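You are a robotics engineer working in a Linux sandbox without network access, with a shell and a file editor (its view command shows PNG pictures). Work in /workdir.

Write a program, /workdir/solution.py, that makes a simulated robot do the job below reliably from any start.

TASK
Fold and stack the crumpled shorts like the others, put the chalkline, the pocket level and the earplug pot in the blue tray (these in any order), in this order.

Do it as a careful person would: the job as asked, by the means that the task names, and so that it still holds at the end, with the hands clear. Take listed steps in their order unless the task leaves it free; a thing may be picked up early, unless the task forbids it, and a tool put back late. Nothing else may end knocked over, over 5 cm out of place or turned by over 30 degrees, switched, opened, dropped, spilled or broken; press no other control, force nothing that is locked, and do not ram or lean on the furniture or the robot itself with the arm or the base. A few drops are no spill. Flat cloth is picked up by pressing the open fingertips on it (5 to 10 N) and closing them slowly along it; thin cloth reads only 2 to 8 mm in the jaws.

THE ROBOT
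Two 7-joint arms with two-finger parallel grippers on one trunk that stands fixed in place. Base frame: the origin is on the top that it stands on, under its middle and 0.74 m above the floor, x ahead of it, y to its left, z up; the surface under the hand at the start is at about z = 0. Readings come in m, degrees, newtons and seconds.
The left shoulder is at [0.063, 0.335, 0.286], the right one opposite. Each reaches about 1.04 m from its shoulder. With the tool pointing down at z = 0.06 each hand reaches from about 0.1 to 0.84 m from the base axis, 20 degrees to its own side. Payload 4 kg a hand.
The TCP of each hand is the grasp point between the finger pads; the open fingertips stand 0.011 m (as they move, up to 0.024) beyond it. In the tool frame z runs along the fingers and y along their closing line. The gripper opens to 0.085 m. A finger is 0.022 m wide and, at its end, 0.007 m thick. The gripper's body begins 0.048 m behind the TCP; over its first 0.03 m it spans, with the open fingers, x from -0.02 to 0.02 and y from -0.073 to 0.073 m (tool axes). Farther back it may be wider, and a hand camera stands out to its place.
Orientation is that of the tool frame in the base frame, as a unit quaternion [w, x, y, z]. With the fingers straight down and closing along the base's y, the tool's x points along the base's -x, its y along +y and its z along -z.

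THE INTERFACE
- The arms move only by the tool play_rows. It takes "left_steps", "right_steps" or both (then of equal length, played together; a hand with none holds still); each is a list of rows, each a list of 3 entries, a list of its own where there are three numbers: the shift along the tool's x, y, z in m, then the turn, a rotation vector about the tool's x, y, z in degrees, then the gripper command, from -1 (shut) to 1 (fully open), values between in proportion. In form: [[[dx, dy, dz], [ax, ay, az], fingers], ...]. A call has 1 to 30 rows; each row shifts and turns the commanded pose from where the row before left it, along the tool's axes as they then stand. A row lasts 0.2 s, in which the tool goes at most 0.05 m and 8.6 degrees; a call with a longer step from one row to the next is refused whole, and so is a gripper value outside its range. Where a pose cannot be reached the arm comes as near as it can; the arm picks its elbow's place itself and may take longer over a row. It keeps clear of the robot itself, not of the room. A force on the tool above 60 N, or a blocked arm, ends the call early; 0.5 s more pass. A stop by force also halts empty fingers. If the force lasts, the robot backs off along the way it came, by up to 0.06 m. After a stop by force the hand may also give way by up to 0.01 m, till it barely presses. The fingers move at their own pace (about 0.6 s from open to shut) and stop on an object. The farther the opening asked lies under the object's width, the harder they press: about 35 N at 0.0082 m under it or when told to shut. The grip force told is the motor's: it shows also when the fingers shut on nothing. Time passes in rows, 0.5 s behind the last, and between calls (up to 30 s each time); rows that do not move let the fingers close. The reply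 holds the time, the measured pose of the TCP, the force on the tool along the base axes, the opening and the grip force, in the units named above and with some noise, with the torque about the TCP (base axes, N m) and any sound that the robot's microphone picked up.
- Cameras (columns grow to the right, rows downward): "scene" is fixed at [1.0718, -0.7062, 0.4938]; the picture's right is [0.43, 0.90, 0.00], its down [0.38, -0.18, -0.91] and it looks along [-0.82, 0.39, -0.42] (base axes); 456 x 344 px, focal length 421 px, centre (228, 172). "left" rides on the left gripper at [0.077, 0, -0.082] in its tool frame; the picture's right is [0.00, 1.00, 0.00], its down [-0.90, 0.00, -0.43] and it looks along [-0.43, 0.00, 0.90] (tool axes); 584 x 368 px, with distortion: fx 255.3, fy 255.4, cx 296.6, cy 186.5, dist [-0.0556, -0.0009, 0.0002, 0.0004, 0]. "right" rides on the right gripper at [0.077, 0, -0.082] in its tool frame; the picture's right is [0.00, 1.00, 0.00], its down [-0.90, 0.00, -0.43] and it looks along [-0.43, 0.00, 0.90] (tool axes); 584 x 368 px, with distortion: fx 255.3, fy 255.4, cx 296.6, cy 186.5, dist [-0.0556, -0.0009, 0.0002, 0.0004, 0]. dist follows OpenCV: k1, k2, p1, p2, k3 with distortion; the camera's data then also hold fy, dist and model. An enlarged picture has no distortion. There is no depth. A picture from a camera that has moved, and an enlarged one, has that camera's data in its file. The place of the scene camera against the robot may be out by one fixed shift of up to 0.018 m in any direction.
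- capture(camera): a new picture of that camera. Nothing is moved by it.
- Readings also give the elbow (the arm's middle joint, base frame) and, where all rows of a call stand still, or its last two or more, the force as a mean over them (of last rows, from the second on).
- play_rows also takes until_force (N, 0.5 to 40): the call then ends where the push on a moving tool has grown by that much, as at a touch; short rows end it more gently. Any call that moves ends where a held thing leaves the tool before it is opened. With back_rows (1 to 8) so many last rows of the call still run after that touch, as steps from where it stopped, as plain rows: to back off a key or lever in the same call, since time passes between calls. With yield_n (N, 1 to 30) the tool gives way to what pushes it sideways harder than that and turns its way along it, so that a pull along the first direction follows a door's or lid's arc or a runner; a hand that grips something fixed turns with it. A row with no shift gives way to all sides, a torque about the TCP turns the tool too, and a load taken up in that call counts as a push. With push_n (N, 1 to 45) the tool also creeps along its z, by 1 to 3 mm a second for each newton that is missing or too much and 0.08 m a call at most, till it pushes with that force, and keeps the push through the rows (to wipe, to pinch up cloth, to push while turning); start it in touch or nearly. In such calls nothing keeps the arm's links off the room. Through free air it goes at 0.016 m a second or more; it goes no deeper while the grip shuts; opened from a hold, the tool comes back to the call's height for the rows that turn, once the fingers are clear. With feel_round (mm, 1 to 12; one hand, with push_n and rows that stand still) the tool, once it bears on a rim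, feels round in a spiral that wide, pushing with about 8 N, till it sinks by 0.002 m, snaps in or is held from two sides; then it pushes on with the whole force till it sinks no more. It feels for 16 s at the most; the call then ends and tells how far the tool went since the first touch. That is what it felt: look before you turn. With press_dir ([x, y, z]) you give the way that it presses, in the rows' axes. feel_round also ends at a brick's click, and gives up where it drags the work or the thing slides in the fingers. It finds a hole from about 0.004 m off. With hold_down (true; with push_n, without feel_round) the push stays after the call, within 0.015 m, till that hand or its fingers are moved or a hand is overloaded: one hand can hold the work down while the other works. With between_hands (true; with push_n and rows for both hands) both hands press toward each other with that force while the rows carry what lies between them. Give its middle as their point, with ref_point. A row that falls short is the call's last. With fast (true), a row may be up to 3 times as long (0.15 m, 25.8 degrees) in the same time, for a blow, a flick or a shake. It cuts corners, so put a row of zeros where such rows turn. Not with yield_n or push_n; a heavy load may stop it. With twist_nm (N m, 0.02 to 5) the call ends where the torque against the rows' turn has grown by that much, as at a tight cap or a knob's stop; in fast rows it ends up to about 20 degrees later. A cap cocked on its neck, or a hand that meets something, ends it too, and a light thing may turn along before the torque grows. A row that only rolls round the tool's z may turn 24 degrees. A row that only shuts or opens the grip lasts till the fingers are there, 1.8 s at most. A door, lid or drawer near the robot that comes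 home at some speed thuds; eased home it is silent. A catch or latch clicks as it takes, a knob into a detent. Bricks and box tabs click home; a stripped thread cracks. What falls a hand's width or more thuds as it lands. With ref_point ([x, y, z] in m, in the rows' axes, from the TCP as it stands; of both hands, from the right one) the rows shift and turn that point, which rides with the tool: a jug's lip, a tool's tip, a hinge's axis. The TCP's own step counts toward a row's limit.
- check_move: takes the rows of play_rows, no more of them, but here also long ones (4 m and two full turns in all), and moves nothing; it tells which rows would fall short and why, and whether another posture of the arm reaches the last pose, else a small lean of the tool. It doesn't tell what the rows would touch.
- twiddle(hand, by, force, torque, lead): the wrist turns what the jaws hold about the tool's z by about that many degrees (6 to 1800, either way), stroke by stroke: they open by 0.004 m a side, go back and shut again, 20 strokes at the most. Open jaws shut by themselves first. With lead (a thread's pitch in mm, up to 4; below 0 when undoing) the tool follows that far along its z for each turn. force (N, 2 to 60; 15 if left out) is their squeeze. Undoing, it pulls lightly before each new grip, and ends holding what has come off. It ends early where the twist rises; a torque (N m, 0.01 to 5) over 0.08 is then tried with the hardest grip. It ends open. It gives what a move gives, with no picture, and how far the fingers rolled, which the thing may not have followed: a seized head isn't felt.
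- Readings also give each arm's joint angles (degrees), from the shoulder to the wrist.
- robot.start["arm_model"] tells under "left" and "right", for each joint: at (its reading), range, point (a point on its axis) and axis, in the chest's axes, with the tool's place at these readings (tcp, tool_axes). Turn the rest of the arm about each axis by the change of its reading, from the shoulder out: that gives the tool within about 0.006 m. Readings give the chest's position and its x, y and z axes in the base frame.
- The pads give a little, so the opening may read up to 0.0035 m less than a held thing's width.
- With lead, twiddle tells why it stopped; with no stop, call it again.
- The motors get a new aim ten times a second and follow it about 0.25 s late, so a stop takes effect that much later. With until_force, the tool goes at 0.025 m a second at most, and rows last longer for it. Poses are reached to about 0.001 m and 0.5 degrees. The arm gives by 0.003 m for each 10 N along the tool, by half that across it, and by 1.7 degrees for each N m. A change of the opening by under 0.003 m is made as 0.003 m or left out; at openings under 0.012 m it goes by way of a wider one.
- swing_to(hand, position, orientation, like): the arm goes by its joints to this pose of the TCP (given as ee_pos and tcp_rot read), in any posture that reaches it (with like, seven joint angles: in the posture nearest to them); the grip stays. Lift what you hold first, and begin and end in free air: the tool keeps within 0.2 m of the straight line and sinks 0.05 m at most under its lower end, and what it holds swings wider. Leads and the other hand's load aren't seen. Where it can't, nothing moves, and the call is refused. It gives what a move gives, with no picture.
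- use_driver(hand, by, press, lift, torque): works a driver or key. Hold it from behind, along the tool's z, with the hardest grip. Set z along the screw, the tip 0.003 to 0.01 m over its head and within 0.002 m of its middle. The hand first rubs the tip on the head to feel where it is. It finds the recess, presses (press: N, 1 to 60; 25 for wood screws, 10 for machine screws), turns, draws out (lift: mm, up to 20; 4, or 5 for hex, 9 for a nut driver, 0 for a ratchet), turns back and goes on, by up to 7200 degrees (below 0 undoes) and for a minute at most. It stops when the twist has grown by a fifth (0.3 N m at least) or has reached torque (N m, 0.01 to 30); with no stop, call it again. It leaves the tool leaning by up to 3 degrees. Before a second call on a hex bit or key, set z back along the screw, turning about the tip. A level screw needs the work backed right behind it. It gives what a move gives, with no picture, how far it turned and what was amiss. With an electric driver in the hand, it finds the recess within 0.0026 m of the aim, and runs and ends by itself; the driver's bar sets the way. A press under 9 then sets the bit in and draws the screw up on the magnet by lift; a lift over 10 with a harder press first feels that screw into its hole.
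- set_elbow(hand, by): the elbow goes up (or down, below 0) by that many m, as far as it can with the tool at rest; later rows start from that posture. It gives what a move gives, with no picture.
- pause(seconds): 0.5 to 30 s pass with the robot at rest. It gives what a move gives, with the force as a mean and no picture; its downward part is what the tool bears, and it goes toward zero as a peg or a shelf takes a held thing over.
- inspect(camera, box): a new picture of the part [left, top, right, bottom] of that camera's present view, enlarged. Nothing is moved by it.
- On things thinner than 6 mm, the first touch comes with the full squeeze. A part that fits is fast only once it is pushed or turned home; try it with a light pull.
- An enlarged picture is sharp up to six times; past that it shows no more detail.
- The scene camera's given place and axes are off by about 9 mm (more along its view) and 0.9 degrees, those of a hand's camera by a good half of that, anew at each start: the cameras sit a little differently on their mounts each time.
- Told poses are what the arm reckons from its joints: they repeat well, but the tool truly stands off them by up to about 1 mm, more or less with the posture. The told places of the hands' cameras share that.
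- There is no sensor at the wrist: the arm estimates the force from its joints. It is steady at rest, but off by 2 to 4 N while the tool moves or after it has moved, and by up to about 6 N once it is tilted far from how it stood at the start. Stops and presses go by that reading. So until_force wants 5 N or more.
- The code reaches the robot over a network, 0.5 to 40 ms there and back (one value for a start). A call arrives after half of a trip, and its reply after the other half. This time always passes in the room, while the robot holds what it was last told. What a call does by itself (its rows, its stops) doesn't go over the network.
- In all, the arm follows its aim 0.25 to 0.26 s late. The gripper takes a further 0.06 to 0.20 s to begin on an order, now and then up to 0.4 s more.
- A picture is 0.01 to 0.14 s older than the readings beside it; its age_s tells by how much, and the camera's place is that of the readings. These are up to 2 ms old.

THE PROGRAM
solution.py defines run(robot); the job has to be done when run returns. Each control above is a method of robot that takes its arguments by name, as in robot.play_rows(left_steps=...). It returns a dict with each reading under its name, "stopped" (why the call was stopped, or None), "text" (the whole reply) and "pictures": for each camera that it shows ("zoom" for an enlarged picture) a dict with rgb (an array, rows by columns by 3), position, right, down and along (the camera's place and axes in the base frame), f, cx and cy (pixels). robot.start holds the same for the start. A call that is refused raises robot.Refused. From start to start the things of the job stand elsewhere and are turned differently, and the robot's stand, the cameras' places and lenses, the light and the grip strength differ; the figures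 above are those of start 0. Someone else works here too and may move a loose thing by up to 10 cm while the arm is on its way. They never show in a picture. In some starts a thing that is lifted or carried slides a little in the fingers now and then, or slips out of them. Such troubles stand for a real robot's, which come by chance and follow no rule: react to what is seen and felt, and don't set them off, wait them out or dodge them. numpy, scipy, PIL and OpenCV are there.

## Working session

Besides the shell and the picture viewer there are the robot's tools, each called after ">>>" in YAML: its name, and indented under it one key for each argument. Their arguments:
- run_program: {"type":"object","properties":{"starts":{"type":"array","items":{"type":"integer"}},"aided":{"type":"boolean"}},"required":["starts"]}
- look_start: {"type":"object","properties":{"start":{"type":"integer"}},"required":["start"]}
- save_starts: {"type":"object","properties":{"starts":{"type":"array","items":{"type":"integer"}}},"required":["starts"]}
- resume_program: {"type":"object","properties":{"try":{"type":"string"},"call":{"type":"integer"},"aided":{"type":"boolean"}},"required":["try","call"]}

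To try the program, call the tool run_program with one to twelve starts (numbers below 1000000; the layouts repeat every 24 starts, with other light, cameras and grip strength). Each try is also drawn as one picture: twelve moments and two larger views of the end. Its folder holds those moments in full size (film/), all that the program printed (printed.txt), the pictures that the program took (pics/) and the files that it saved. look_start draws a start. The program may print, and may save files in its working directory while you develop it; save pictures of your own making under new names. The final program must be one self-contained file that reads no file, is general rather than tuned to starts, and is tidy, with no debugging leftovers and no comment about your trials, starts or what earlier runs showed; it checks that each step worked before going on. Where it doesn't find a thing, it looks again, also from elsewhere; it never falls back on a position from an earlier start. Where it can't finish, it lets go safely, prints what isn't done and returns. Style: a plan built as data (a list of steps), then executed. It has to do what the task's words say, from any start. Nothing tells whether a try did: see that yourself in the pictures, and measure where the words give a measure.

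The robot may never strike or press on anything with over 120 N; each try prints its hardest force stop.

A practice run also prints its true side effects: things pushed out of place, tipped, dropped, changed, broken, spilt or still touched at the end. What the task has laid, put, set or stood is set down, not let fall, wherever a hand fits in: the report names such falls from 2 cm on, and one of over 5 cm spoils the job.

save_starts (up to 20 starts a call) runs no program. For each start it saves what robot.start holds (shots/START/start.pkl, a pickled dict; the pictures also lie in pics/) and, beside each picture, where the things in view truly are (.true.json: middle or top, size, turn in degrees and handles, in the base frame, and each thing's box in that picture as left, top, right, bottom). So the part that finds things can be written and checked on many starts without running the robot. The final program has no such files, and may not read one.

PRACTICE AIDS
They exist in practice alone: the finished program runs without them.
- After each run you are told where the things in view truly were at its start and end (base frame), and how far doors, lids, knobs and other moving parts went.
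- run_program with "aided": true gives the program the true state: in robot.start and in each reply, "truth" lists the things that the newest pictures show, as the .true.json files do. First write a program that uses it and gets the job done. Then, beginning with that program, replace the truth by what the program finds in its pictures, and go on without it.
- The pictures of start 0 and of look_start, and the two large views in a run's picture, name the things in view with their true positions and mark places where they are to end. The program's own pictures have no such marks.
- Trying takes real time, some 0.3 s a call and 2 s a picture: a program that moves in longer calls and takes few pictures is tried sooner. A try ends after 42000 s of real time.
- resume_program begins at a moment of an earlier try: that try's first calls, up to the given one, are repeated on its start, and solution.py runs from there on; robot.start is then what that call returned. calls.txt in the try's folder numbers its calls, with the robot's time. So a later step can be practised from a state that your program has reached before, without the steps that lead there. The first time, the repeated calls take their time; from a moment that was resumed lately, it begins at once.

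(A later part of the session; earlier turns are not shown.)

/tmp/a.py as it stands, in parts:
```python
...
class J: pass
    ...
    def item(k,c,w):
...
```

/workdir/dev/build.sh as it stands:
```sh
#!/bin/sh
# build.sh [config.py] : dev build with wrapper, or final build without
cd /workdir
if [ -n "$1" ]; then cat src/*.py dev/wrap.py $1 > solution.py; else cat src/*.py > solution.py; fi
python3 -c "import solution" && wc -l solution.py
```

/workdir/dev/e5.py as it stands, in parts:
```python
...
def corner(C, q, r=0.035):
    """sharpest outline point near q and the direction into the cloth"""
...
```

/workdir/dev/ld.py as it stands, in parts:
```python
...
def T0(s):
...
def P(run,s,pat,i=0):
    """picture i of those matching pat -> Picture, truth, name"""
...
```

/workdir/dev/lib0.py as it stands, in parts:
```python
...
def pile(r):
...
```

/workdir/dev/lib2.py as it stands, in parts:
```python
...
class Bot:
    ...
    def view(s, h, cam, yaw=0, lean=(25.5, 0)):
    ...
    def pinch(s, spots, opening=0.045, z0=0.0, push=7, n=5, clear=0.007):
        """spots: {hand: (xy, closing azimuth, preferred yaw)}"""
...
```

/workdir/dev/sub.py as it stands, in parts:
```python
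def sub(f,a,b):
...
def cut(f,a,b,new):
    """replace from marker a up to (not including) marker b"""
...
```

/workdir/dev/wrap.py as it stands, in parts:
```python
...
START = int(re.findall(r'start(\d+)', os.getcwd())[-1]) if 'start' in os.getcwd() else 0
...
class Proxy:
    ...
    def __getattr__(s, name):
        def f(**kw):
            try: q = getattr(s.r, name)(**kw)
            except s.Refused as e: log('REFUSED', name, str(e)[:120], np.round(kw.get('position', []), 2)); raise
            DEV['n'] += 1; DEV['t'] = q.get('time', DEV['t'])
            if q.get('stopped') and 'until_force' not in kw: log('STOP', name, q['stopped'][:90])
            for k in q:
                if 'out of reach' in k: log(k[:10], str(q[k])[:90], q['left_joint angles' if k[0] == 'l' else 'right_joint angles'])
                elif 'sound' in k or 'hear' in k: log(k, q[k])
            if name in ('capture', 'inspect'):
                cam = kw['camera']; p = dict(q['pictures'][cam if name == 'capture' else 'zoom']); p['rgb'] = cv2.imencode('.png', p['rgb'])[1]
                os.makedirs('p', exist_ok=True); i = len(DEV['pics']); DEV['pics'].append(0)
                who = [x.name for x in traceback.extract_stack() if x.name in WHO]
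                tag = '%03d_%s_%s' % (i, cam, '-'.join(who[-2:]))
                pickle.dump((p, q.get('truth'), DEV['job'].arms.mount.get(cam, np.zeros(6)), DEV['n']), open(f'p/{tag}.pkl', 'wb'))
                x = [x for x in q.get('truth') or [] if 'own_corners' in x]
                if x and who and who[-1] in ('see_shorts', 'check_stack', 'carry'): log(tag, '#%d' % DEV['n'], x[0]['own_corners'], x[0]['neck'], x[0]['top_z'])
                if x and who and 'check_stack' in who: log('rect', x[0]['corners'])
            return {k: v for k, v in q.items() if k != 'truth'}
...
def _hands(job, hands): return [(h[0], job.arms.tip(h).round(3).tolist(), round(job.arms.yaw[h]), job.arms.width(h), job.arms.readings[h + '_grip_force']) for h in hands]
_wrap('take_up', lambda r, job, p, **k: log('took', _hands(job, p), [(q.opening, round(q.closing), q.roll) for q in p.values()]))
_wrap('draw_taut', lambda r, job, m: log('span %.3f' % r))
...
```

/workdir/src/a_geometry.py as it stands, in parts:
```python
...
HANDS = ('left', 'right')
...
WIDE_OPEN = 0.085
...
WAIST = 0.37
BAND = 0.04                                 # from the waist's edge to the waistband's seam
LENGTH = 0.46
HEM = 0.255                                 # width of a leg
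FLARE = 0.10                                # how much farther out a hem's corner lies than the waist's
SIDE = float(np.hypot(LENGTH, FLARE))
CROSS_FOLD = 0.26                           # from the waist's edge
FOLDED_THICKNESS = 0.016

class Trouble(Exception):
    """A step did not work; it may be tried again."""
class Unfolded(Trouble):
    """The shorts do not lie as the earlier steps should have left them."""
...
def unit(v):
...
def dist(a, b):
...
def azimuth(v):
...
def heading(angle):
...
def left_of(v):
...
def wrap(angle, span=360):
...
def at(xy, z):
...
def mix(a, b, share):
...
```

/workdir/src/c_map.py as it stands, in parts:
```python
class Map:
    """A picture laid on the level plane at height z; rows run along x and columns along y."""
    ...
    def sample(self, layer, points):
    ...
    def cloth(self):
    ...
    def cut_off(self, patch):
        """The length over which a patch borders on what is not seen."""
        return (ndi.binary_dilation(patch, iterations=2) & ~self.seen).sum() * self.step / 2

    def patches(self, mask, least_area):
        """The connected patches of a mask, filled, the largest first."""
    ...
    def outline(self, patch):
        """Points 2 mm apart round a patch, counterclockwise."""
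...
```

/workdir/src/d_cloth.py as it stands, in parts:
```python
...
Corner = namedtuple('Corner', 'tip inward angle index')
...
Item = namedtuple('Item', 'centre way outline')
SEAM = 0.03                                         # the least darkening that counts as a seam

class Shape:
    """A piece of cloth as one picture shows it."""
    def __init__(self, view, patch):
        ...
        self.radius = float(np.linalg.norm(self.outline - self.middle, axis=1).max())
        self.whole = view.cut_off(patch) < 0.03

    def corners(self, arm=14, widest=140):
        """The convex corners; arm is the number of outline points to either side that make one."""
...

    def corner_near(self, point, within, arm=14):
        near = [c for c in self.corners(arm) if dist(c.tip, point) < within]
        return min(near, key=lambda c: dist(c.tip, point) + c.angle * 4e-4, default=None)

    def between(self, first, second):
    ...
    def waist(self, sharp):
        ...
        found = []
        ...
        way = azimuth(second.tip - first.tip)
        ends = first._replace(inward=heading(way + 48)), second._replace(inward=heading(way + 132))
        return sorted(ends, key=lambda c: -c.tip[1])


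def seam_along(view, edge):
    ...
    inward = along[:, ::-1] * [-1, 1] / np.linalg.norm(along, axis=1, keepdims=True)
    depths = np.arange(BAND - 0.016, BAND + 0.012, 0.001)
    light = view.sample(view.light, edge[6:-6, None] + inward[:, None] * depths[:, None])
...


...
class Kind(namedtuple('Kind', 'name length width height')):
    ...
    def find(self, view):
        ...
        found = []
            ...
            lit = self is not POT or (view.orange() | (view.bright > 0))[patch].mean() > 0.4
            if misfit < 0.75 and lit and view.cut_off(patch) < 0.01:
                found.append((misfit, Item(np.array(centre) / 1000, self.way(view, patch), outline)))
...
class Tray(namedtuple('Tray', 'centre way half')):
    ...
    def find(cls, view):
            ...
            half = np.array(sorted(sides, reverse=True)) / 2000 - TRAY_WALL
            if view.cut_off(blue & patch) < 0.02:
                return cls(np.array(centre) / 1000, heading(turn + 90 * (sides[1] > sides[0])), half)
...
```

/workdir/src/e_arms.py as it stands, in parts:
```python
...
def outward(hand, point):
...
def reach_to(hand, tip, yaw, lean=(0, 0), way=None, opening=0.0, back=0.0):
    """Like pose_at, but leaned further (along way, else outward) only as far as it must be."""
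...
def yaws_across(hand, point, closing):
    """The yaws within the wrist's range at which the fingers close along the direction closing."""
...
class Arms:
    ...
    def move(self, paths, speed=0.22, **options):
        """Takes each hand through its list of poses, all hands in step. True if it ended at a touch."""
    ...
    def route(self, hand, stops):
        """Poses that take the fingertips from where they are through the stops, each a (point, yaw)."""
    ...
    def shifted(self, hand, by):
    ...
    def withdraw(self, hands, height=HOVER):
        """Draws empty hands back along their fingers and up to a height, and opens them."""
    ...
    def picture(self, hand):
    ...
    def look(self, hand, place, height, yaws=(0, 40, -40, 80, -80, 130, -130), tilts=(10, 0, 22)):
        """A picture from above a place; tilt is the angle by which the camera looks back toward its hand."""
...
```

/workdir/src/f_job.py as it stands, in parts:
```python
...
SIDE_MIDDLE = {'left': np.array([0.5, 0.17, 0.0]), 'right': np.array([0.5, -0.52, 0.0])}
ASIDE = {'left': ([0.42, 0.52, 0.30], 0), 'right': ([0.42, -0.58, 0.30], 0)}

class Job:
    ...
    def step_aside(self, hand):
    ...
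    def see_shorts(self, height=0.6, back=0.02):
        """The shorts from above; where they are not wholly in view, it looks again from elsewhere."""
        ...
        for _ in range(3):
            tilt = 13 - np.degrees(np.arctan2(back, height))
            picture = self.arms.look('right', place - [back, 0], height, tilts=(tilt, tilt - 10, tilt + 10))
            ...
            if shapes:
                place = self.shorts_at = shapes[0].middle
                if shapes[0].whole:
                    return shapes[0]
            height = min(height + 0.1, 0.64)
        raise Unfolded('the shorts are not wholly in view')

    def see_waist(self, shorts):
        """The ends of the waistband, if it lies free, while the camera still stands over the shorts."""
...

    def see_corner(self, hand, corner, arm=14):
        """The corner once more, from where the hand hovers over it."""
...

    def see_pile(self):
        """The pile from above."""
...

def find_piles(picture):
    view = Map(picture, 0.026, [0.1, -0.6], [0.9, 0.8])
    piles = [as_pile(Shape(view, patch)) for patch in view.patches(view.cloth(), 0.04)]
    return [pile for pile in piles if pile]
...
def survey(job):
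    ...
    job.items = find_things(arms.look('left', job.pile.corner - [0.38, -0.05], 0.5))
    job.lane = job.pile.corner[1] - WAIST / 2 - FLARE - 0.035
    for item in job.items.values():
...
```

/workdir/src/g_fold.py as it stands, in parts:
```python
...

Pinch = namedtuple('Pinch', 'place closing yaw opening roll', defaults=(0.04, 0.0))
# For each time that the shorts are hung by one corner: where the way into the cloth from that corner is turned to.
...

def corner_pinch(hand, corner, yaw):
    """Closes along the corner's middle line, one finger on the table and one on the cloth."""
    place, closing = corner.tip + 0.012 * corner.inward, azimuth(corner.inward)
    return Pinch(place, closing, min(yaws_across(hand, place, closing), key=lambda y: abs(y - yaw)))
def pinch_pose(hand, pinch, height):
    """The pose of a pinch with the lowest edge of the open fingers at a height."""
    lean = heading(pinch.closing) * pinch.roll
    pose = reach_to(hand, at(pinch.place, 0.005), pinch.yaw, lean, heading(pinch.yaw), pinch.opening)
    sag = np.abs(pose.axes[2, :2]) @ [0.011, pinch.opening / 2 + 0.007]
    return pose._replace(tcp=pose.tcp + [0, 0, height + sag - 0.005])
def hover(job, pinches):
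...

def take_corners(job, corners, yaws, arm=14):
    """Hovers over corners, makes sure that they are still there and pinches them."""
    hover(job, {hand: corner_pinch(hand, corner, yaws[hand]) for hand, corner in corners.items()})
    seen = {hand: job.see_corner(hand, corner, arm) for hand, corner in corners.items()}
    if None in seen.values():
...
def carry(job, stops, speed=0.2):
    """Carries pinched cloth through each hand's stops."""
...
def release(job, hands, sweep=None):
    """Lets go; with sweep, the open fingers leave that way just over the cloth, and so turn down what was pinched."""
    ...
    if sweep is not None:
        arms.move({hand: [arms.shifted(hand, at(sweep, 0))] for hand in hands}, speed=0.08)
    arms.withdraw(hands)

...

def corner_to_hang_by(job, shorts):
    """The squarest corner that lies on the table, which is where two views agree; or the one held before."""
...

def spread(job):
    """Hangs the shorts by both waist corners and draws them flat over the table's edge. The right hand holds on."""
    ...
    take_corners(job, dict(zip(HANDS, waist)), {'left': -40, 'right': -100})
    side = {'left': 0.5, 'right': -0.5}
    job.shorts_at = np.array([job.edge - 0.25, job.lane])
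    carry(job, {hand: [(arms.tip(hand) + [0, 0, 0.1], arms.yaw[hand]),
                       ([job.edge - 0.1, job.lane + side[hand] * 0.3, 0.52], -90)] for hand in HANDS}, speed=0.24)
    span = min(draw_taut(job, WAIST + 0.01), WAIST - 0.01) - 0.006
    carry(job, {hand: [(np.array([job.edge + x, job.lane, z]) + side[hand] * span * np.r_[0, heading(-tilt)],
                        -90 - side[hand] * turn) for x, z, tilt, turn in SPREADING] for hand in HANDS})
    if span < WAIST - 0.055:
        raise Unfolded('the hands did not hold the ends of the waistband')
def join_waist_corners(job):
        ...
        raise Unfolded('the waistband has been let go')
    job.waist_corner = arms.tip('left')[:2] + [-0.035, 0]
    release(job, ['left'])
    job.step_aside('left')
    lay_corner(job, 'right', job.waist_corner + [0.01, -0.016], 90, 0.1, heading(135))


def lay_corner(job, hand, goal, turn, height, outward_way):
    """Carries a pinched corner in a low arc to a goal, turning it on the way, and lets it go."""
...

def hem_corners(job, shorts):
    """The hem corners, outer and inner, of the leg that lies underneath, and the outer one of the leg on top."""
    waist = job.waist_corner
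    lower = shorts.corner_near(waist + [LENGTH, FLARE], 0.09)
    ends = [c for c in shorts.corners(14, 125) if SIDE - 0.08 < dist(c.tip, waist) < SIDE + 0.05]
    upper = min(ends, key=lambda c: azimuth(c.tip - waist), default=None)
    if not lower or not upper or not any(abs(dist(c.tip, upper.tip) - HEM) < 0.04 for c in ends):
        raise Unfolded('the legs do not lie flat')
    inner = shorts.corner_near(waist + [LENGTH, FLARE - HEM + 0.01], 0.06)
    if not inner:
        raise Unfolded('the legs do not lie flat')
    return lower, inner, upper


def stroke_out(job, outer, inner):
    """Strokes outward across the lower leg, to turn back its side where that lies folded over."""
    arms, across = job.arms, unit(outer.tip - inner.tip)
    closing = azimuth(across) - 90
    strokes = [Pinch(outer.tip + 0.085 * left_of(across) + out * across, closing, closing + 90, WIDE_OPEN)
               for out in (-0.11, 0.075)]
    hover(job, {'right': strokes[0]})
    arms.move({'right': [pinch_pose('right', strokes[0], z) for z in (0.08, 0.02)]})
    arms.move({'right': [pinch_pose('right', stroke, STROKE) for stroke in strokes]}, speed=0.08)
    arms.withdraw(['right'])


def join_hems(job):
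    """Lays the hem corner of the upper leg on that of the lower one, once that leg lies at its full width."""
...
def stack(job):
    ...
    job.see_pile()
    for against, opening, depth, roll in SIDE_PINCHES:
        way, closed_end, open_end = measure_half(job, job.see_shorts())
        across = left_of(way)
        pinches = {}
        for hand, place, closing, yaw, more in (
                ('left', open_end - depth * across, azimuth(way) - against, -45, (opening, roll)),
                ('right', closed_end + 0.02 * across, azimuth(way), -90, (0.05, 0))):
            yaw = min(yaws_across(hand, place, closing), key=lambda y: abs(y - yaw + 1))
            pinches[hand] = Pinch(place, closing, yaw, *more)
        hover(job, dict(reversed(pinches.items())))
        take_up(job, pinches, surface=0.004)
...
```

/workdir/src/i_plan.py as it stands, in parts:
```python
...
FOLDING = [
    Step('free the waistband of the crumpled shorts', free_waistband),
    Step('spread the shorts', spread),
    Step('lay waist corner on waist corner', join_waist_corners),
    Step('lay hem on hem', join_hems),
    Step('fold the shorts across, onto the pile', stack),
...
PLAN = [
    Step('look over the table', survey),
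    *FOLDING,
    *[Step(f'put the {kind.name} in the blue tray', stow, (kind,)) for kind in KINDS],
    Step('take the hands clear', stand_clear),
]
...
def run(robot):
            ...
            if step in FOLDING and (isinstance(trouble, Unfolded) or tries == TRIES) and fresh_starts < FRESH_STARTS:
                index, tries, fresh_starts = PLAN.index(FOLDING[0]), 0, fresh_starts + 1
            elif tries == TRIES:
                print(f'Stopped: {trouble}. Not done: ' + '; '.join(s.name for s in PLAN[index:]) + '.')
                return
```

```bash
cd /workdir && cat > dev/t1.py <<'E'
exec(open('dev/ld.py').read())
T=T0(0); print(T.keys()); print({k:v for k,v in T['pile'].items() if k!='box'})
DOWN=[0,0.04,0.06,0.11,0.16,0.21,0.26,0.31]; HW=[.185,.185,.2,.225,.245,.26,.27,.29]
for s in range(24):
    T=T0(s); c=np.array(T['pile']['centre']); corner=c[:2]+[0.136,-0.153]; edge=c[0]+0.187
    lane=corner[1]-0.335; l0=lane; who=''
    for k,x in T.items():
        if any(n in k for n in('chalk','level','pot')):
            p=np.array(x.get('centre',x.get('top')))[:2]; r={'c':0.041,'p':0.045,'e':0.025}[k[0]]
            w=heading(x.get('turn_deg',x.get('turn',0))); sz=x['size']
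            pts=np.array([p+a*w*sz[0]/2+b*left_of(w)*sz[1]/2 for a in(1,-1) for b in (1,-1)])
            l=np.min(pts[:,1]-np.interp(pts[:,0]-(edge-0.48),DOWN,HW)-0.015)
            if l<lane: lane=l; who=k
    out=[]
    for x,z in((0.05,0.48),(0.06,0.12),(-0.05,0.07),(-0.47,0.012)):
        for h,sg in(('left',1),('right',-1)):
            try: p=reach_to(h,[edge+x,lane+sg*0.17,z],-90); out.append(round(np.degrees(np.arccos(-p.axes[2,2]))))
            except Trouble: out.append(None)
    print(s,'py %.3f edge %.3f lane %.3f (%.3f) %s'%(c[1],edge,lane,lane-l0,who),out)
E
python3 dev/t1.py
```

```text
dict_keys(['green work shorts', 'chalkline', 'blue tray', 'pocket level', 'earplug pot', 'pile', 'under', 'pocket job board'])
{'name': 'folded green shorts', 'centre': [0.494, 0.143, 0.024], 'size': [0.317, 0.278, 0.016], 'yaw': 91.0, 'tilt': 0, 'foot_top_z': [0.016, 0.032]}
0 py 0.143 edge 0.681 lane -0.345 (0.000)  [51, 31, 27, 2, 11, 0, 0, 8]
1 py 0.194 edge 0.731 lane -0.294 (0.000)  [52, 36, 29, 9, 12, 0, 0, 8]
2 py 0.294 edge 0.731 lane -0.194 (0.000)  [45, 34, 21, 7, 3, 0, 0, 14]
3 py 0.100 edge 0.731 lane -0.388 (0.000)  [61, 39, 39, 12, 22, 0, 0, 0]
4 py -0.006 edge 0.731 lane -0.494 (0.000)  [75, 44, 55, 19, 36, 0, 0, 0]
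5 py 0.294 edge 0.731 lane -0.194 (0.000)  [45, 34, 21, 7, 3, 0, 0, 14]
6 py 0.294 edge 0.731 lane -0.194 (0.000)  [45, 34, 21, 7, 3, 0, 0, 14]
7 py 0.335 edge 0.735 lane -0.153 (0.000)  [44, 35, 18, 7, 0, 0, 0, 14]
8 py 0.101 edge 0.727 lane -0.387 (0.000)  [60, 38, 38, 12, 22, 0, 0, 0]
9 py 0.093 edge 0.731 lane -0.395 (0.000)  [62, 39, 40, 13, 23, 0, 0, 0]
10 py 0.288 edge 0.729 lane -0.200 (0.000)  [46, 34, 21, 6, 3, 0, 0, 15]
11 py -0.007 edge 0.731 lane -0.495 (0.000)  [75, 44, 55, 19, 36, 0, 0, 0]
12 py 0.210 edge 0.718 lane -0.278 (0.000)  [50, 34, 26, 6, 9, 0, 0, 11]
13 py 0.294 edge 0.731 lane -0.194 (0.000)  [45, 34, 21, 7, 3, 0, 0, 14]
14 py 0.294 edge 0.731 lane -0.194 (0.000)  [45, 34, 21, 7, 3, 0, 0, 14]
15 py 0.293 edge 0.731 lane -0.195 (0.000)  [45, 34, 21, 7, 3, 0, 0, 14]
16 py 0.294 edge 0.731 lane -0.194 (0.000)  [45, 34, 21, 7, 3, 0, 0, 14]
17 py 0.294 edge 0.731 lane -0.194 (0.000)  [45, 34, 21, 7, 3, 0, 0, 14]
18 py 0.093 edge 0.731 lane -0.395 (0.000)  [62, 39, 40, 13, 23, 0, 0, 0]
19 py 0.194 edge 0.731 lane -0.294 (0.000)  [52, 36, 29, 9, 12, 0, 0, 8]
20 py 0.293 edge 0.731 lane -0.195 (0.000)  [45, 34, 21, 7, 3, 0, 0, 14]
21 py 0.093 edge 0.631 lane -0.395 (0.000)  [50, 27, 26, 0, 11, 0, 0, 5]
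22 py 0.044 edge 0.681 lane -0.444 (0.000)  [61, 35, 39, 7, 23, 0, 0, 0]
23 py 0.293 edge 0.731 lane -0.195 (0.000)  [45, 34, 21, 7, 3, 0, 0, 14]
```

```bash
cd /workdir && cat dev/sub.py && cat > dev/t2.py <<'E'
exec(open('dev/sub.py').read())
# geometry
sub('src/a_geometry.py','''SIDE = float(np.hypot(LENGTH, FLARE))
''','''SIDE = float(np.hypot(LENGTH, FLARE))
HALF_WIDTHS = [0.04, 0.11, 0.21, 0.31], [0.185, 0.225, 0.26, 0.29]     # at these distances from the waist's edge
''')
# map
sub('src/c_map.py','''        """The length over which a patch borders on what is not seen."""
        return (ndi.binary_dilation(patch, iterations=2) & ~self.seen).sum() * self.step / 2
''','''        """Points, one for each millimetre or so, where a patch borders on what is not seen."""
        return self.xy[ndi.binary_dilation(patch, iterations=2) & ~self.seen]
''')
f='src/d_cloth.py'
sub(f,"SEAM = 0.03 ","SEAM = 0.06 ")
sub(f,"        self.whole = view.cut_off(patch) < 0.03\n","        self.cut = view.cut_off(patch)\n")
sub(f,"view.cut_off(patch) < 0.01:","len(view.cut_off(patch)) < 12:")
sub(f,"view.cut_off(blue & patch) < 0.02:","len(view.cut_off(blue & patch)) < 20:")
sub(f,'''    def corner_near(self, point, within, arm=14):
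        near = [c for c in self.corners(arm) if dist(c.tip, point) < within]
        return min(near, key=lambda c: dist(c.tip, point) + c.angle * 4e-4, default=None)
''','''    def corner_near(self, point, within):
        near = [c for c in self.corners() if dist(c.tip, point) < within]
        return min(near, key=lambda c: dist(c.tip, point) + c.angle * 4e-4, default=None)

    def outermost(self, corner, within):
        """The corner with its tip where this outline reaches farthest out; None if that is not so near."""
        near = self.outline[np.linalg.norm(self.outline - corner.tip, axis=1) < within + 0.006]
        if not len(near):
            return None
        depth = near @ corner.inward
        tip = near[depth < depth.min() + 0.001].mean(0)
        return corner._replace(tip=tip) if dist(tip, corner.tip) < within else None
''')
sub(f,'''        ends = first._replace(inward=heading(way + 48)), second._replace(inward=heading(way + 132))
        return sorted(ends, key=lambda c: -c.tip[1])
''','''        ends = first._replace(inward=heading(way + 48)), second._replace(inward=heading(way + 132))
        return sorted((self.outermost(c, 0.05) or c for c in ends), key=lambda c: -c.tip[1])
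''')
sub(f,"np.arange(BAND - 0.016, BAND + 0.012, 0.001)","np.arange(BAND - 0.016, BAND + 0.03, 0.001)")
f='src/f_job.py'
sub(f,'''            tilt = 13 - np.degrees''','''            tilt = 12 - np.degrees''')
sub(f,'''                place = self.shorts_at = shapes[0].middle
                if shapes[0].whole:
                    return shapes[0]
''','''                self.shorts_at = shapes[0].middle
                if len(shapes[0].cut) < 30:
                    return shapes[0]
                place = mix(self.shorts_at, shapes[0].cut.mean(0), 0.2)
''')
cut(f,"    def see_corner(self","    def see_pile",'''    def see_corner(self, hand, corner):
        """The corner once more, from where the hand hovers over it; None if it is not there."""
        shapes = self.shapes(self.arms.picture(hand), 0.005, corner.tip, 0.14)
        return next(filter(None, (shape.outermost(corner, 0.022) for shape in shapes)), None)

''')
E
python3 dev/t2.py; grep -n "def see_pile" -B3 -A3 src/f_job.py
```

```text
def sub(f,a,b):
    f='/workdir/src/'+f if '/' not in f else f
    s=open(f).read(); assert s.count(a)==1,(f,s.count(a),a); open(f,'w').write(s.replace(a,b))
def cut(f,a,b,new):
    """replace from marker a up to (not including) marker b"""
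    f='/workdir/src/'+f if '/' not in f else f
    s=open(f).read(); i=s.index(a); j=s.index(b,i+1) if b else len(s); open(f,'w').write(s[:i]+new+s[j:])
60-        shapes = self.shapes(self.arms.picture(hand), 0.005, corner.tip, 0.14)
61-        return next(filter(None, (shape.outermost(corner, 0.022) for shape in shapes)), None)
62-
63:    def see_pile(self):
64-        """The pile from above."""
65-        middle = self.pile.outline.mean(0)
66-        for shift, height in ((0.0, 0.45), (-0.05, 0.55)):
```

```bash
cd /workdir && cat > dev/t2.py <<'E'
exec(open('dev/sub.py').read())
f='src/f_job.py'
cut(f,"    def see_pile(self)","\n\ndef find_piles",'''    def see_pile(self):
        """The pile from above. Where other cloth touches it, the rest of its outline tells that it has stayed."""
        middle = self.pile.outline.mean(0)
        for shift, height in ((0.0, 0.45), (-0.05, 0.55)):
            picture = self.arms.look('left', middle + [shift, -0.03], height)
            piles = find_piles(picture)
            if piles:
                self.pile = min(piles, key=lambda p: dist(p.corner, self.pile.corner))
                return picture
            view = Map(picture, PILE_TOP, middle - 0.3, middle + 0.3)
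            inner, outer = (view.sample(view.cloth(), mix(middle, self.pile.outline, size)) for size in (0.95, 1.05))
            if np.mean(inner - outer > 0.5) > 0.7:
                return picture
        raise Trouble('the pile is not seen')
''')
sub(f,"view = Map(picture, 0.026, [0.1, -0.6], [0.9, 0.8])","view = Map(picture, PILE_TOP, [0.1, -0.6], [0.9, 0.8])")
sub(f,"ASIDE = {","PILE_TOP = 0.026                # height of the outline that a pile shows from above\nASIDE = {")
cut(f,"    job.lane = job.pile.corner[1]",None,'''    job.lane = job.pile.corner[1] - WAIST / 2 - FLARE - 0.052
    for x, y in (item.outline.T for item in job.items.values()):
        job.lane = min(job.lane, float(np.min(y - np.interp(x - job.edge + 0.48, *HALF_WIDTHS) - 0.015)))
''')
f='src/g_fold.py'
cut(f,"Pinch = namedtuple","\n\ndef corner_pinch",'''Pinch = namedtuple('Pinch', 'place closing yaw opening', defaults=(0.04,))
# For each time that the shorts are hung by one corner: whether it is the one held before, and where the way into
# the cloth from that corner is turned to. The first is right for a corner that sticks out of a heap.
HANGS = [(False, 236), (True, -55), (True, -160)] + [(False, -100), (True, -45), (True, -180)] * 3
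# Ways to take up all four layers at the open side: opening, depth from the edge.
SIDE_PINCHES = [(0.07, 0.028), (0.085, 0.035), (0.085, 0.025)]
# The hands' way while they spread the shorts: distance beyond the table's edge, height, turn of the corners.
SPREADING = [(0.05, 0.48, 0), (0.06, 0.12, 0), (-0.05, 0.07, 20), (-0.47, 0.012, 45)]
SWEEP, LAST_SWEEP, STROKE, FIRST_SWEEP = 0.045, 0.0, 0.006, 0.03
''')
sub(f,'''    lean = heading(pinch.closing) * pinch.roll
    pose = reach_to(hand, at(pinch.place, 0.005), pinch.yaw, lean, heading(pinch.yaw), pinch.opening)
''','''    pose = reach_to(hand, at(pinch.place, 0.005), pinch.yaw, way=heading(pinch.yaw), opening=pinch.opening)
''')
sub(f,"def take_corners(job, corners, yaws, arm=14):","def take_corners(job, corners, yaws):")
sub(f,"job.see_corner(hand, corner, arm)","job.see_corner(hand, corner)")
sub(f,'''        arms.move({hand: [arms.shifted(hand, at(sweep, 0))] for hand in hands}, speed=0.08)
''','''        arms.move({hand: arms.route(hand, [(arms.tip(hand) + at(sweep, 0), arms.yaw[hand])]) for hand in hands}, 0.08)
''')
cut(f,"def corner_to_hang_by","def spread(job)",'''def corner_to_hang_by(job, shorts, same):
    """The corner held before, or else the squarest one that lies on the table, which is where two views agree."""
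    if same and (again := shorts.outermost(Corner(job.held_last, heading(-90), 90, 0), 0.07)):
        return again
    height = min(0.2 + 1.35 * shorts.radius, 0.6)
    first, second = (job.see_shorts(height, back).corners(10) for back in (0.0, 0.12))
    if not first or not second:
        raise Trouble('the shorts show no corner')
    pairs = [(c, min(second, key=lambda d: dist(c.tip, d.tip))) for c in first]
    pairs = [p for p in pairs if job.held_last is None or dist(p[0].tip, job.held_last) > 0.07] or pairs
    return min(pairs, key=lambda p: abs((p[0].angle + p[1].angle) / 2 - 90) + 2000 * dist(p[0].tip, p[1].tip))[0]


def hang_out(job, shorts, same, twist):
    """Lifts the shorts by one corner till they hang free, turns them and trails them onto the table."""
    arms = job.arms
    corner = corner_to_hang_by(job, shorts, same)
    take_corners(job, {'right': corner}, {'right': azimuth(corner.inward) - 90})
    end = job.held_last = np.array([job.edge - 0.24, job.pile.corner[1] - 0.09])
    job.shorts_at = end - [0, 0.295]
    path = [at(end - [0, short], z) for short, z in ((0.56, 0.66), (0.38, 0.31), (0.06, 0.05), (0, 0.012))]
    yaw = arms.yaw['right'] + twist - azimuth(corner.inward)
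    yaw = outward('right', path[0]) + wrap(yaw - outward('right', path[0]) - 40) + 40
    job.hangs += 1
    stops = [(point, outward('right', point) + np.clip(yaw - outward('right', point), -171, 171)) for point in path]
    carry(job, {'right': [(arms.tip('right') + [-0.02, 0.02, 0.15], arms.yaw['right']), *stops]}, speed=0.24)
    release(job, ['right'], -FIRST_SWEEP * heading(twist) if FIRST_SWEEP else None)


def free_waistband(job):
    """Hangs the shorts out, again and again, till both ends of the waistband can be pinched."""
    while True:
        shorts = job.see_shorts()
        job.waist = job.see_waist(shorts)
        if job.waist:
            return
        if job.hangs == len(HANGS):
            raise Trouble('the waistband does not come free')
        hang_out(job, shorts, *HANGS[job.hangs])


''')
sub(f,'''    carry(job, {hand: [(np.array([job.edge + x, job.lane, z]) + side[hand] * span * np.r_[0, heading(-tilt)],
                        -90 - side[hand] * turn) for x, z, tilt, turn in SPREADING] for hand in HANDS})
''','''    carry(job, {hand: [([job.edge + x, job.lane + side[hand] * span / 2, z], -90 - side[hand] * turn)
                       for x, z, turn in SPREADING] for hand in HANDS})
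''')
sub(f,"side = {'left': 0.5, 'right': -0.5}","side = {'left': 1, 'right': -1}")
sub(f,"side[hand] * 0.3, 0.52]","side[hand] * 0.15, 0.52]")
sub(f,'''    job.waist_corner = arms.tip('left')[:2] + [-0.035, 0]
    release(job, ['left'])
    job.step_aside('left')
    lay_corner(job, 'right', job.waist_corner + [0.01, -0.016], 90, 0.1, heading(135))
''','''    pinched = arms.tip('left')[:2]
    job.waist_corner = pinched + 0.016 * heading(135)
    job.shorts_at = job.waist_corner + [0.23, -0.11]
    release(job, ['left'], heading(135) * SWEEP_A if SWEEP_A else None)
    job.step_aside('left')
    lay_corner(job, 'right', pinched, 90, 0.1, heading(135))
''')
sub(f,"SWEEP, LAST_SWEEP, STROKE, FIRST_SWEEP = 0.045, 0.0, 0.006, 0.03","SWEEP, LAST_SWEEP, STROKE, FIRST_SWEEP, SWEEP_A = 0.045, 0.0, 0.006, 0.03, 0.03")
cut(f,"def hem_corners","def join_hems",'''def hem_corners(job, shorts):
    """The hem corners, outer and inner, of the leg that lies underneath, and the outer one of the leg on top."""
    waist = job.waist_corner
    ends = [c for c in shorts.corners(14, 125) if SIDE - 0.07 < dist(c.tip, waist) < SIDE + 0.05]
    ends.sort(key=lambda c: azimuth(c.tip - waist))
    if len(ends) < 3 or dist(ends[-1].tip, waist + [LENGTH, FLARE]) > 0.1:
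        raise Unfolded('the legs do not lie side by side')
    upper, *inner, lower = ends
    if all(abs(dist(c.tip, upper.tip) - HEM) > 0.04 for c in inner):
        raise Unfolded('the upper leg does not lie flat')
    return lower, min(inner, key=lambda c: abs(dist(c.tip, lower.tip) - HEM + 0.04)), upper


def stroke_out(job, outer, inner):
    """Strokes outward across the lower leg, to turn back its side where that lies folded over."""
    arms, across = job.arms, unit(outer.tip - inner.tip)
    closing = azimuth(across) - 90
    far = min(HEM - 0.025 - dist(outer.tip, inner.tip), job.pile.corner[1] - 0.055 - outer.tip[1])
    strokes = [Pinch(outer.tip + 0.085 * left_of(across) + out * across, closing, closing + 90, WIDE_OPEN)
               for out in (-0.11, far)]
    hover(job, {'right': strokes[0]})
    arms.move({'right': [pinch_pose('right', strokes[0], z) for z in (0.08, 0.02)]})
    arms.move({'right': [pinch_pose('right', stroke, STROKE) for stroke in strokes]}, speed=0.08)
    arms.withdraw(['right'])


''')
sub(f,"    for against, opening, depth, roll in SIDE_PINCHES:","    for opening, depth in SIDE_PINCHES:")
cut(f,"        pinches = {}\n        for hand, place, closing","        hover(job, dict(reversed",'''        pinches = {}
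        for hand, place, yaw, wide in (('left', open_end - depth * across, -45, opening),
                                       ('right', closed_end + 0.02 * across, -90, 0.05)):
            yaw = min(yaws_across(hand, place, azimuth(way)), key=lambda y: abs(y - yaw))
            pinches[hand] = Pinch(place, azimuth(way), yaw, wide)
''')
f='src/i_plan.py'
sub(f,"                index, tries, fresh_starts = PLAN.index(FOLDING[0]), 0, fresh_starts + 1\n","                index, tries, fresh_starts = PLAN.index(FOLDING[0]), 0, fresh_starts + 1\n                job.hangs, job.held_last = 0, None\n")
sub('dev/wrap.py',"round(q.closing), q.roll)","round(q.closing))")
E
python3 dev/t2.py; cat > dev/t1.py <<'E'
exec(open('dev/ld.py').read())
# corner rule against truth
for run,S in ((14,[1,3,4,8,2,5,13,0,21,16,19]),):
  for s in S:
    i=2 if s==8 else 1
    p,t,nm=P(run,s,'free_waistband-see_shorts',i); x=[q for q in t if 'own_corners' in q][0]; o=np.array(x['own_corners'])[:,:2]
    c=o[[1,3]].mean(0); m=Map(p,0.006,c-0.5,c+0.5); sh=[Shape(m,q) for q in m.patches(m.cloth(),0.02)]; sh=min(sh,key=lambda q:dist(q.middle,c))
    z,_,_=P(run,s,'see_waist',i); sharp=Map(z,0.006,sh.outline.min(0),sh.outline.max(0),0.001)
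    seams=[]; _s=seam_along
    def seam_along(v,e,_s=_s): r=_s(v,e); seams.append(round(r,3)); return r
    w=sh.waist(sharp); seam_along=_s
    out=[]
    if w and s!=4:
        for h,c,k in zip(HANDS,w,(3,2)):
            p,_,_=P(run,s,h+'_spread-see_corner',0); m=Map(p,0.005,c.tip-0.14,c.tip+0.14)
            r=next(filter(None,(Shape(m,q).outermost(c,0.022) for q in m.patches(m.cloth(),0.002))),None)
            f=lambda q:np.array([(q-o[k])@c.inward,(q-o[k])@left_of(c.inward)])
            out+=[h[0],f(c.tip),r and f(r.tip)]
    print(s,seams,bool(w),*out)
# heap corner
for run,S in ((14,[1,3,4,8,2,5,12,13,0,21,16,19]),):
  for s in S:
    cs=[]
    for i in (0,1):
        p,t,nm=P(run,s,'corner_to_hang_by',i); x=[q for q in t if 'own_corners' in q][0]; A=np.array(x['own_corners'])[3,:2]
        m=Map(p,0.006,A-0.35,A+0.35); sh=min([Shape(m,q) for q in m.patches(m.cloth(),0.02)],key=lambda q:dist(q.middle,A)); cs.append(min(sh.corners(10),key=lambda c:dist(c.tip,A)))
    c=cs[0]; p,_,_=P(run,s,'hang_out-see_corner',0); m=Map(p,0.005,c.tip-0.14,c.tip+0.14); shp=[Shape(m,q) for q in m.patches(m.cloth(),0.002)]
    r=next(filter(None,(q.outermost(c,0.022) for q in shp)),None); old=min(shp[0].corners(10),key=lambda q:dist(q.tip,c.tip))
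    o=np.array(x['own_corners'])[:,:2]; ref=azimuth(o[2]-o[3])
    print(s,'new-old',r and r.tip-old.tip,'inward %.0f %.0f hover %.0f'%tuple(wrap(azimuth(q.inward)-ref) for q in (*cs,old)),'to middle %.0f'%wrap(azimuth(sh.outline.mean(0)-c.tip)-ref),'ref %.0f'%ref)
E
python3 dev/t1.py
```

```text
1 [0.025, 0.133] True l [ 0.002 -0.011] [0.004 0.004] r [0.001 0.001] [ 0.001 -0.003]
3 [0.024, 0.132, 0.024] True l [ 0.004 -0.005] [ 0.002 -0.004] r [-0.002 -0.005] [ 0.001 -0.004]
4 [0.016, 0.113] True
8 [0.141] True l [-0.007 -0.007] [ 0.001 -0.008] r [-0.006 -0.   ] [-0.002 -0.001]
2 [0.161] True l [-0.    -0.006] [ 0.001 -0.006] r [ 0.005 -0.005] [ 0.005 -0.009]
5 [0.154] True l [-0.008 -0.004] [-0.    -0.003] r [-0.003 -0.008] [ 0.003 -0.005]
13 [0.013, 0.133] True l [-0.002 -0.01 ] [ 0.004 -0.   ] r [-0.002  0.001] [-0.001  0.   ]
0 [0.012, 0.138] True l [ 0.002 -0.012] [0.001 0.001] r [-0.003  0.001] [-0.002  0.005]
21 [0.018, 0.125] True l [ 0.001 -0.01 ] [-0.     0.003] r [ 0.001 -0.005] [ 0.004 -0.007]
16 [0.12, 0.04] True l [-0.009 -0.004] [-0.01  -0.008] r [ 0.006 -0.004] [ 0.004 -0.007]
19 [0.143] True l [ 0.001 -0.014] [ 0.002 -0.006] r [ 0.002 -0.003] [ 0.003 -0.002]
1 new-old [ 0.    -0.001] inward -73 -75 hover -79 to middle -57 ref 65
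3 new-old [ 0.    -0.001] inward -75 -73 hover -79 to middle -60 ref 92
4 new-old [ 0.001 -0.001] inward -73 -74 hover -78 to middle -60 ref 102
8 new-old [0. 0.] inward -74 -74 hover -75 to middle -58 ref 66
2 new-old [ 0.001 -0.001] inward -74 -76 hover -75 to middle -60 ref 99
5 new-old [ 0.    -0.001] inward -76 -72 hover -78 to middle -60 ref 88
12 new-old [0. 0.] inward -79 -73 hover -79 to middle -58 ref 73
13 new-old [ 0.001 -0.001] inward -75 -74 hover -79 to middle -60 ref 84
0 new-old [ 0.001 -0.001] inward -75 -72 hover -78 to middle -59 ref 95
21 new-old [ 0.001 -0.001] inward -74 -73 hover -79 to middle -59 ref 87
16 new-old [0. 0.] inward -73 -75 hover -77 to middle -59 ref 76
19 new-old [ 0.    -0.001] inward -71 -74 hover -79 to middle -56 ref 71
```

```bash
cd /workdir && cat > dev/c1.py <<'E'
def configure():
    global PLAN, FIRST_SWEEP, SWEEP_A, LAST_SWEEP
    S = [4, 8, 22, 9, 21, 0, 7, 12, 5, 19, 10, 1]
    i = S.index(START) if START in S else 0
    FIRST_SWEEP = 0.03 * (i % 2); SWEEP_A = 0.03 * (i // 2 % 2); LAST_SWEEP = 0.04 * (i % 3 == 0)
    globals()['FRESH_STARTS'] = 0; del HANGS[3:]
E
sed -i 's/^m.left=None; m.pic=L(.009.,.heap.); S.hang_out(job,job.see_shorts())/m.left=None; m.pic=L("009","heap"); S.hang_out(job,job.see_shorts(),False,236)/' dev/mock2.py
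dev/build.sh dev/c1.py && python3 dev/mock2.py 14 | cut -c1-170
```

```text
1288 solution.py
  3.9 took [('r', [0.663, -0.494, 0.007], -53, 0.005, 30)] [(0.04, -143)]
 11.5 carried [('r', [0.482, 0.059, 0.012], -34, 0.005, 30)] [[-43.8, 38.9, -86.3]]
 15.9 seam 0.008 [ 0.444 -0.537] [ 0.661 -0.244]
 15.9 seam 0.089 [ 0.661 -0.244] [0.483 0.078]
 19.8 took [('l', [0.488, 0.065, 0.007], -19, 0.005, 30), ('r', [0.651, -0.239, 0.007], -103, 0.005, 30)] [(0.04, -109), (0.04, 167)]
 22.9 carried [('l', [0.622, -0.021, 0.52], -90, 0.005, 30), ('r', [0.622, -0.321, 0.52], -90, 0.005, 30)] [[15.4, 22.4, -23.6], [-43.8, 38.9, -86.3]]
 25.2 span 0.380
 31.1 carried [('l', [0.252, 0.006, 0.012], -135, 0.005, 30), ('r', [0.252, -0.348, 0.012], -45, 0.005, 30)] [[15.4, 22.4, -23.6], [-43.8, 38.9, -86.3]]
 38.4 carried [('r', [0.252, 0.006, 0.017], 45, 0.005, 30)] [[-43.8, 38.9, -86.3]]
 43.0 hems [(array([0.694, 0.04 ]), -145), (array([ 0.662, -0.2  ]), 126), (array([ 0.355, -0.456]), 77)]
 49.0 stroked, hem was 0.242
 52.9 took [('r', [0.357, -0.444, 0.007], -13, 0.005, 30)] [(0.04, 77)]
 56.8 carried [('r', [0.694, 0.04, 0.017], -55, 0.005, 30)] [[-43.8, 38.9, -86.3]]
 61.4 half -6.0 [ 0.483 -0.191] [0.51  0.066] area 0.112
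 65.3 took [('l', [0.507, 0.038, 0.004], -96, 0.005, 30), ('r', [0.485, -0.171, 0.009], -96, 0.005, 30)] [(0.07, -6), (0.05, -6)]
 69.2 carried [('l', [0.392, 0.378, 0.342], -90, 0.005, 30), ('r', [0.392, 0.168, 0.342], -90, 0.005, 30)] [[15.4, 22.4, -23.6], [-43.8, 38.9, -86.3]]
 72.5 carried [('l', [0.657, 0.379, 0.048], -90, 0.005, 30), ('r', [0.657, 0.169, 0.048], -90, 0.005, 30)] [[15.4, 22.4, -23.6], [-43.8, 38.9, -86.3]]
```

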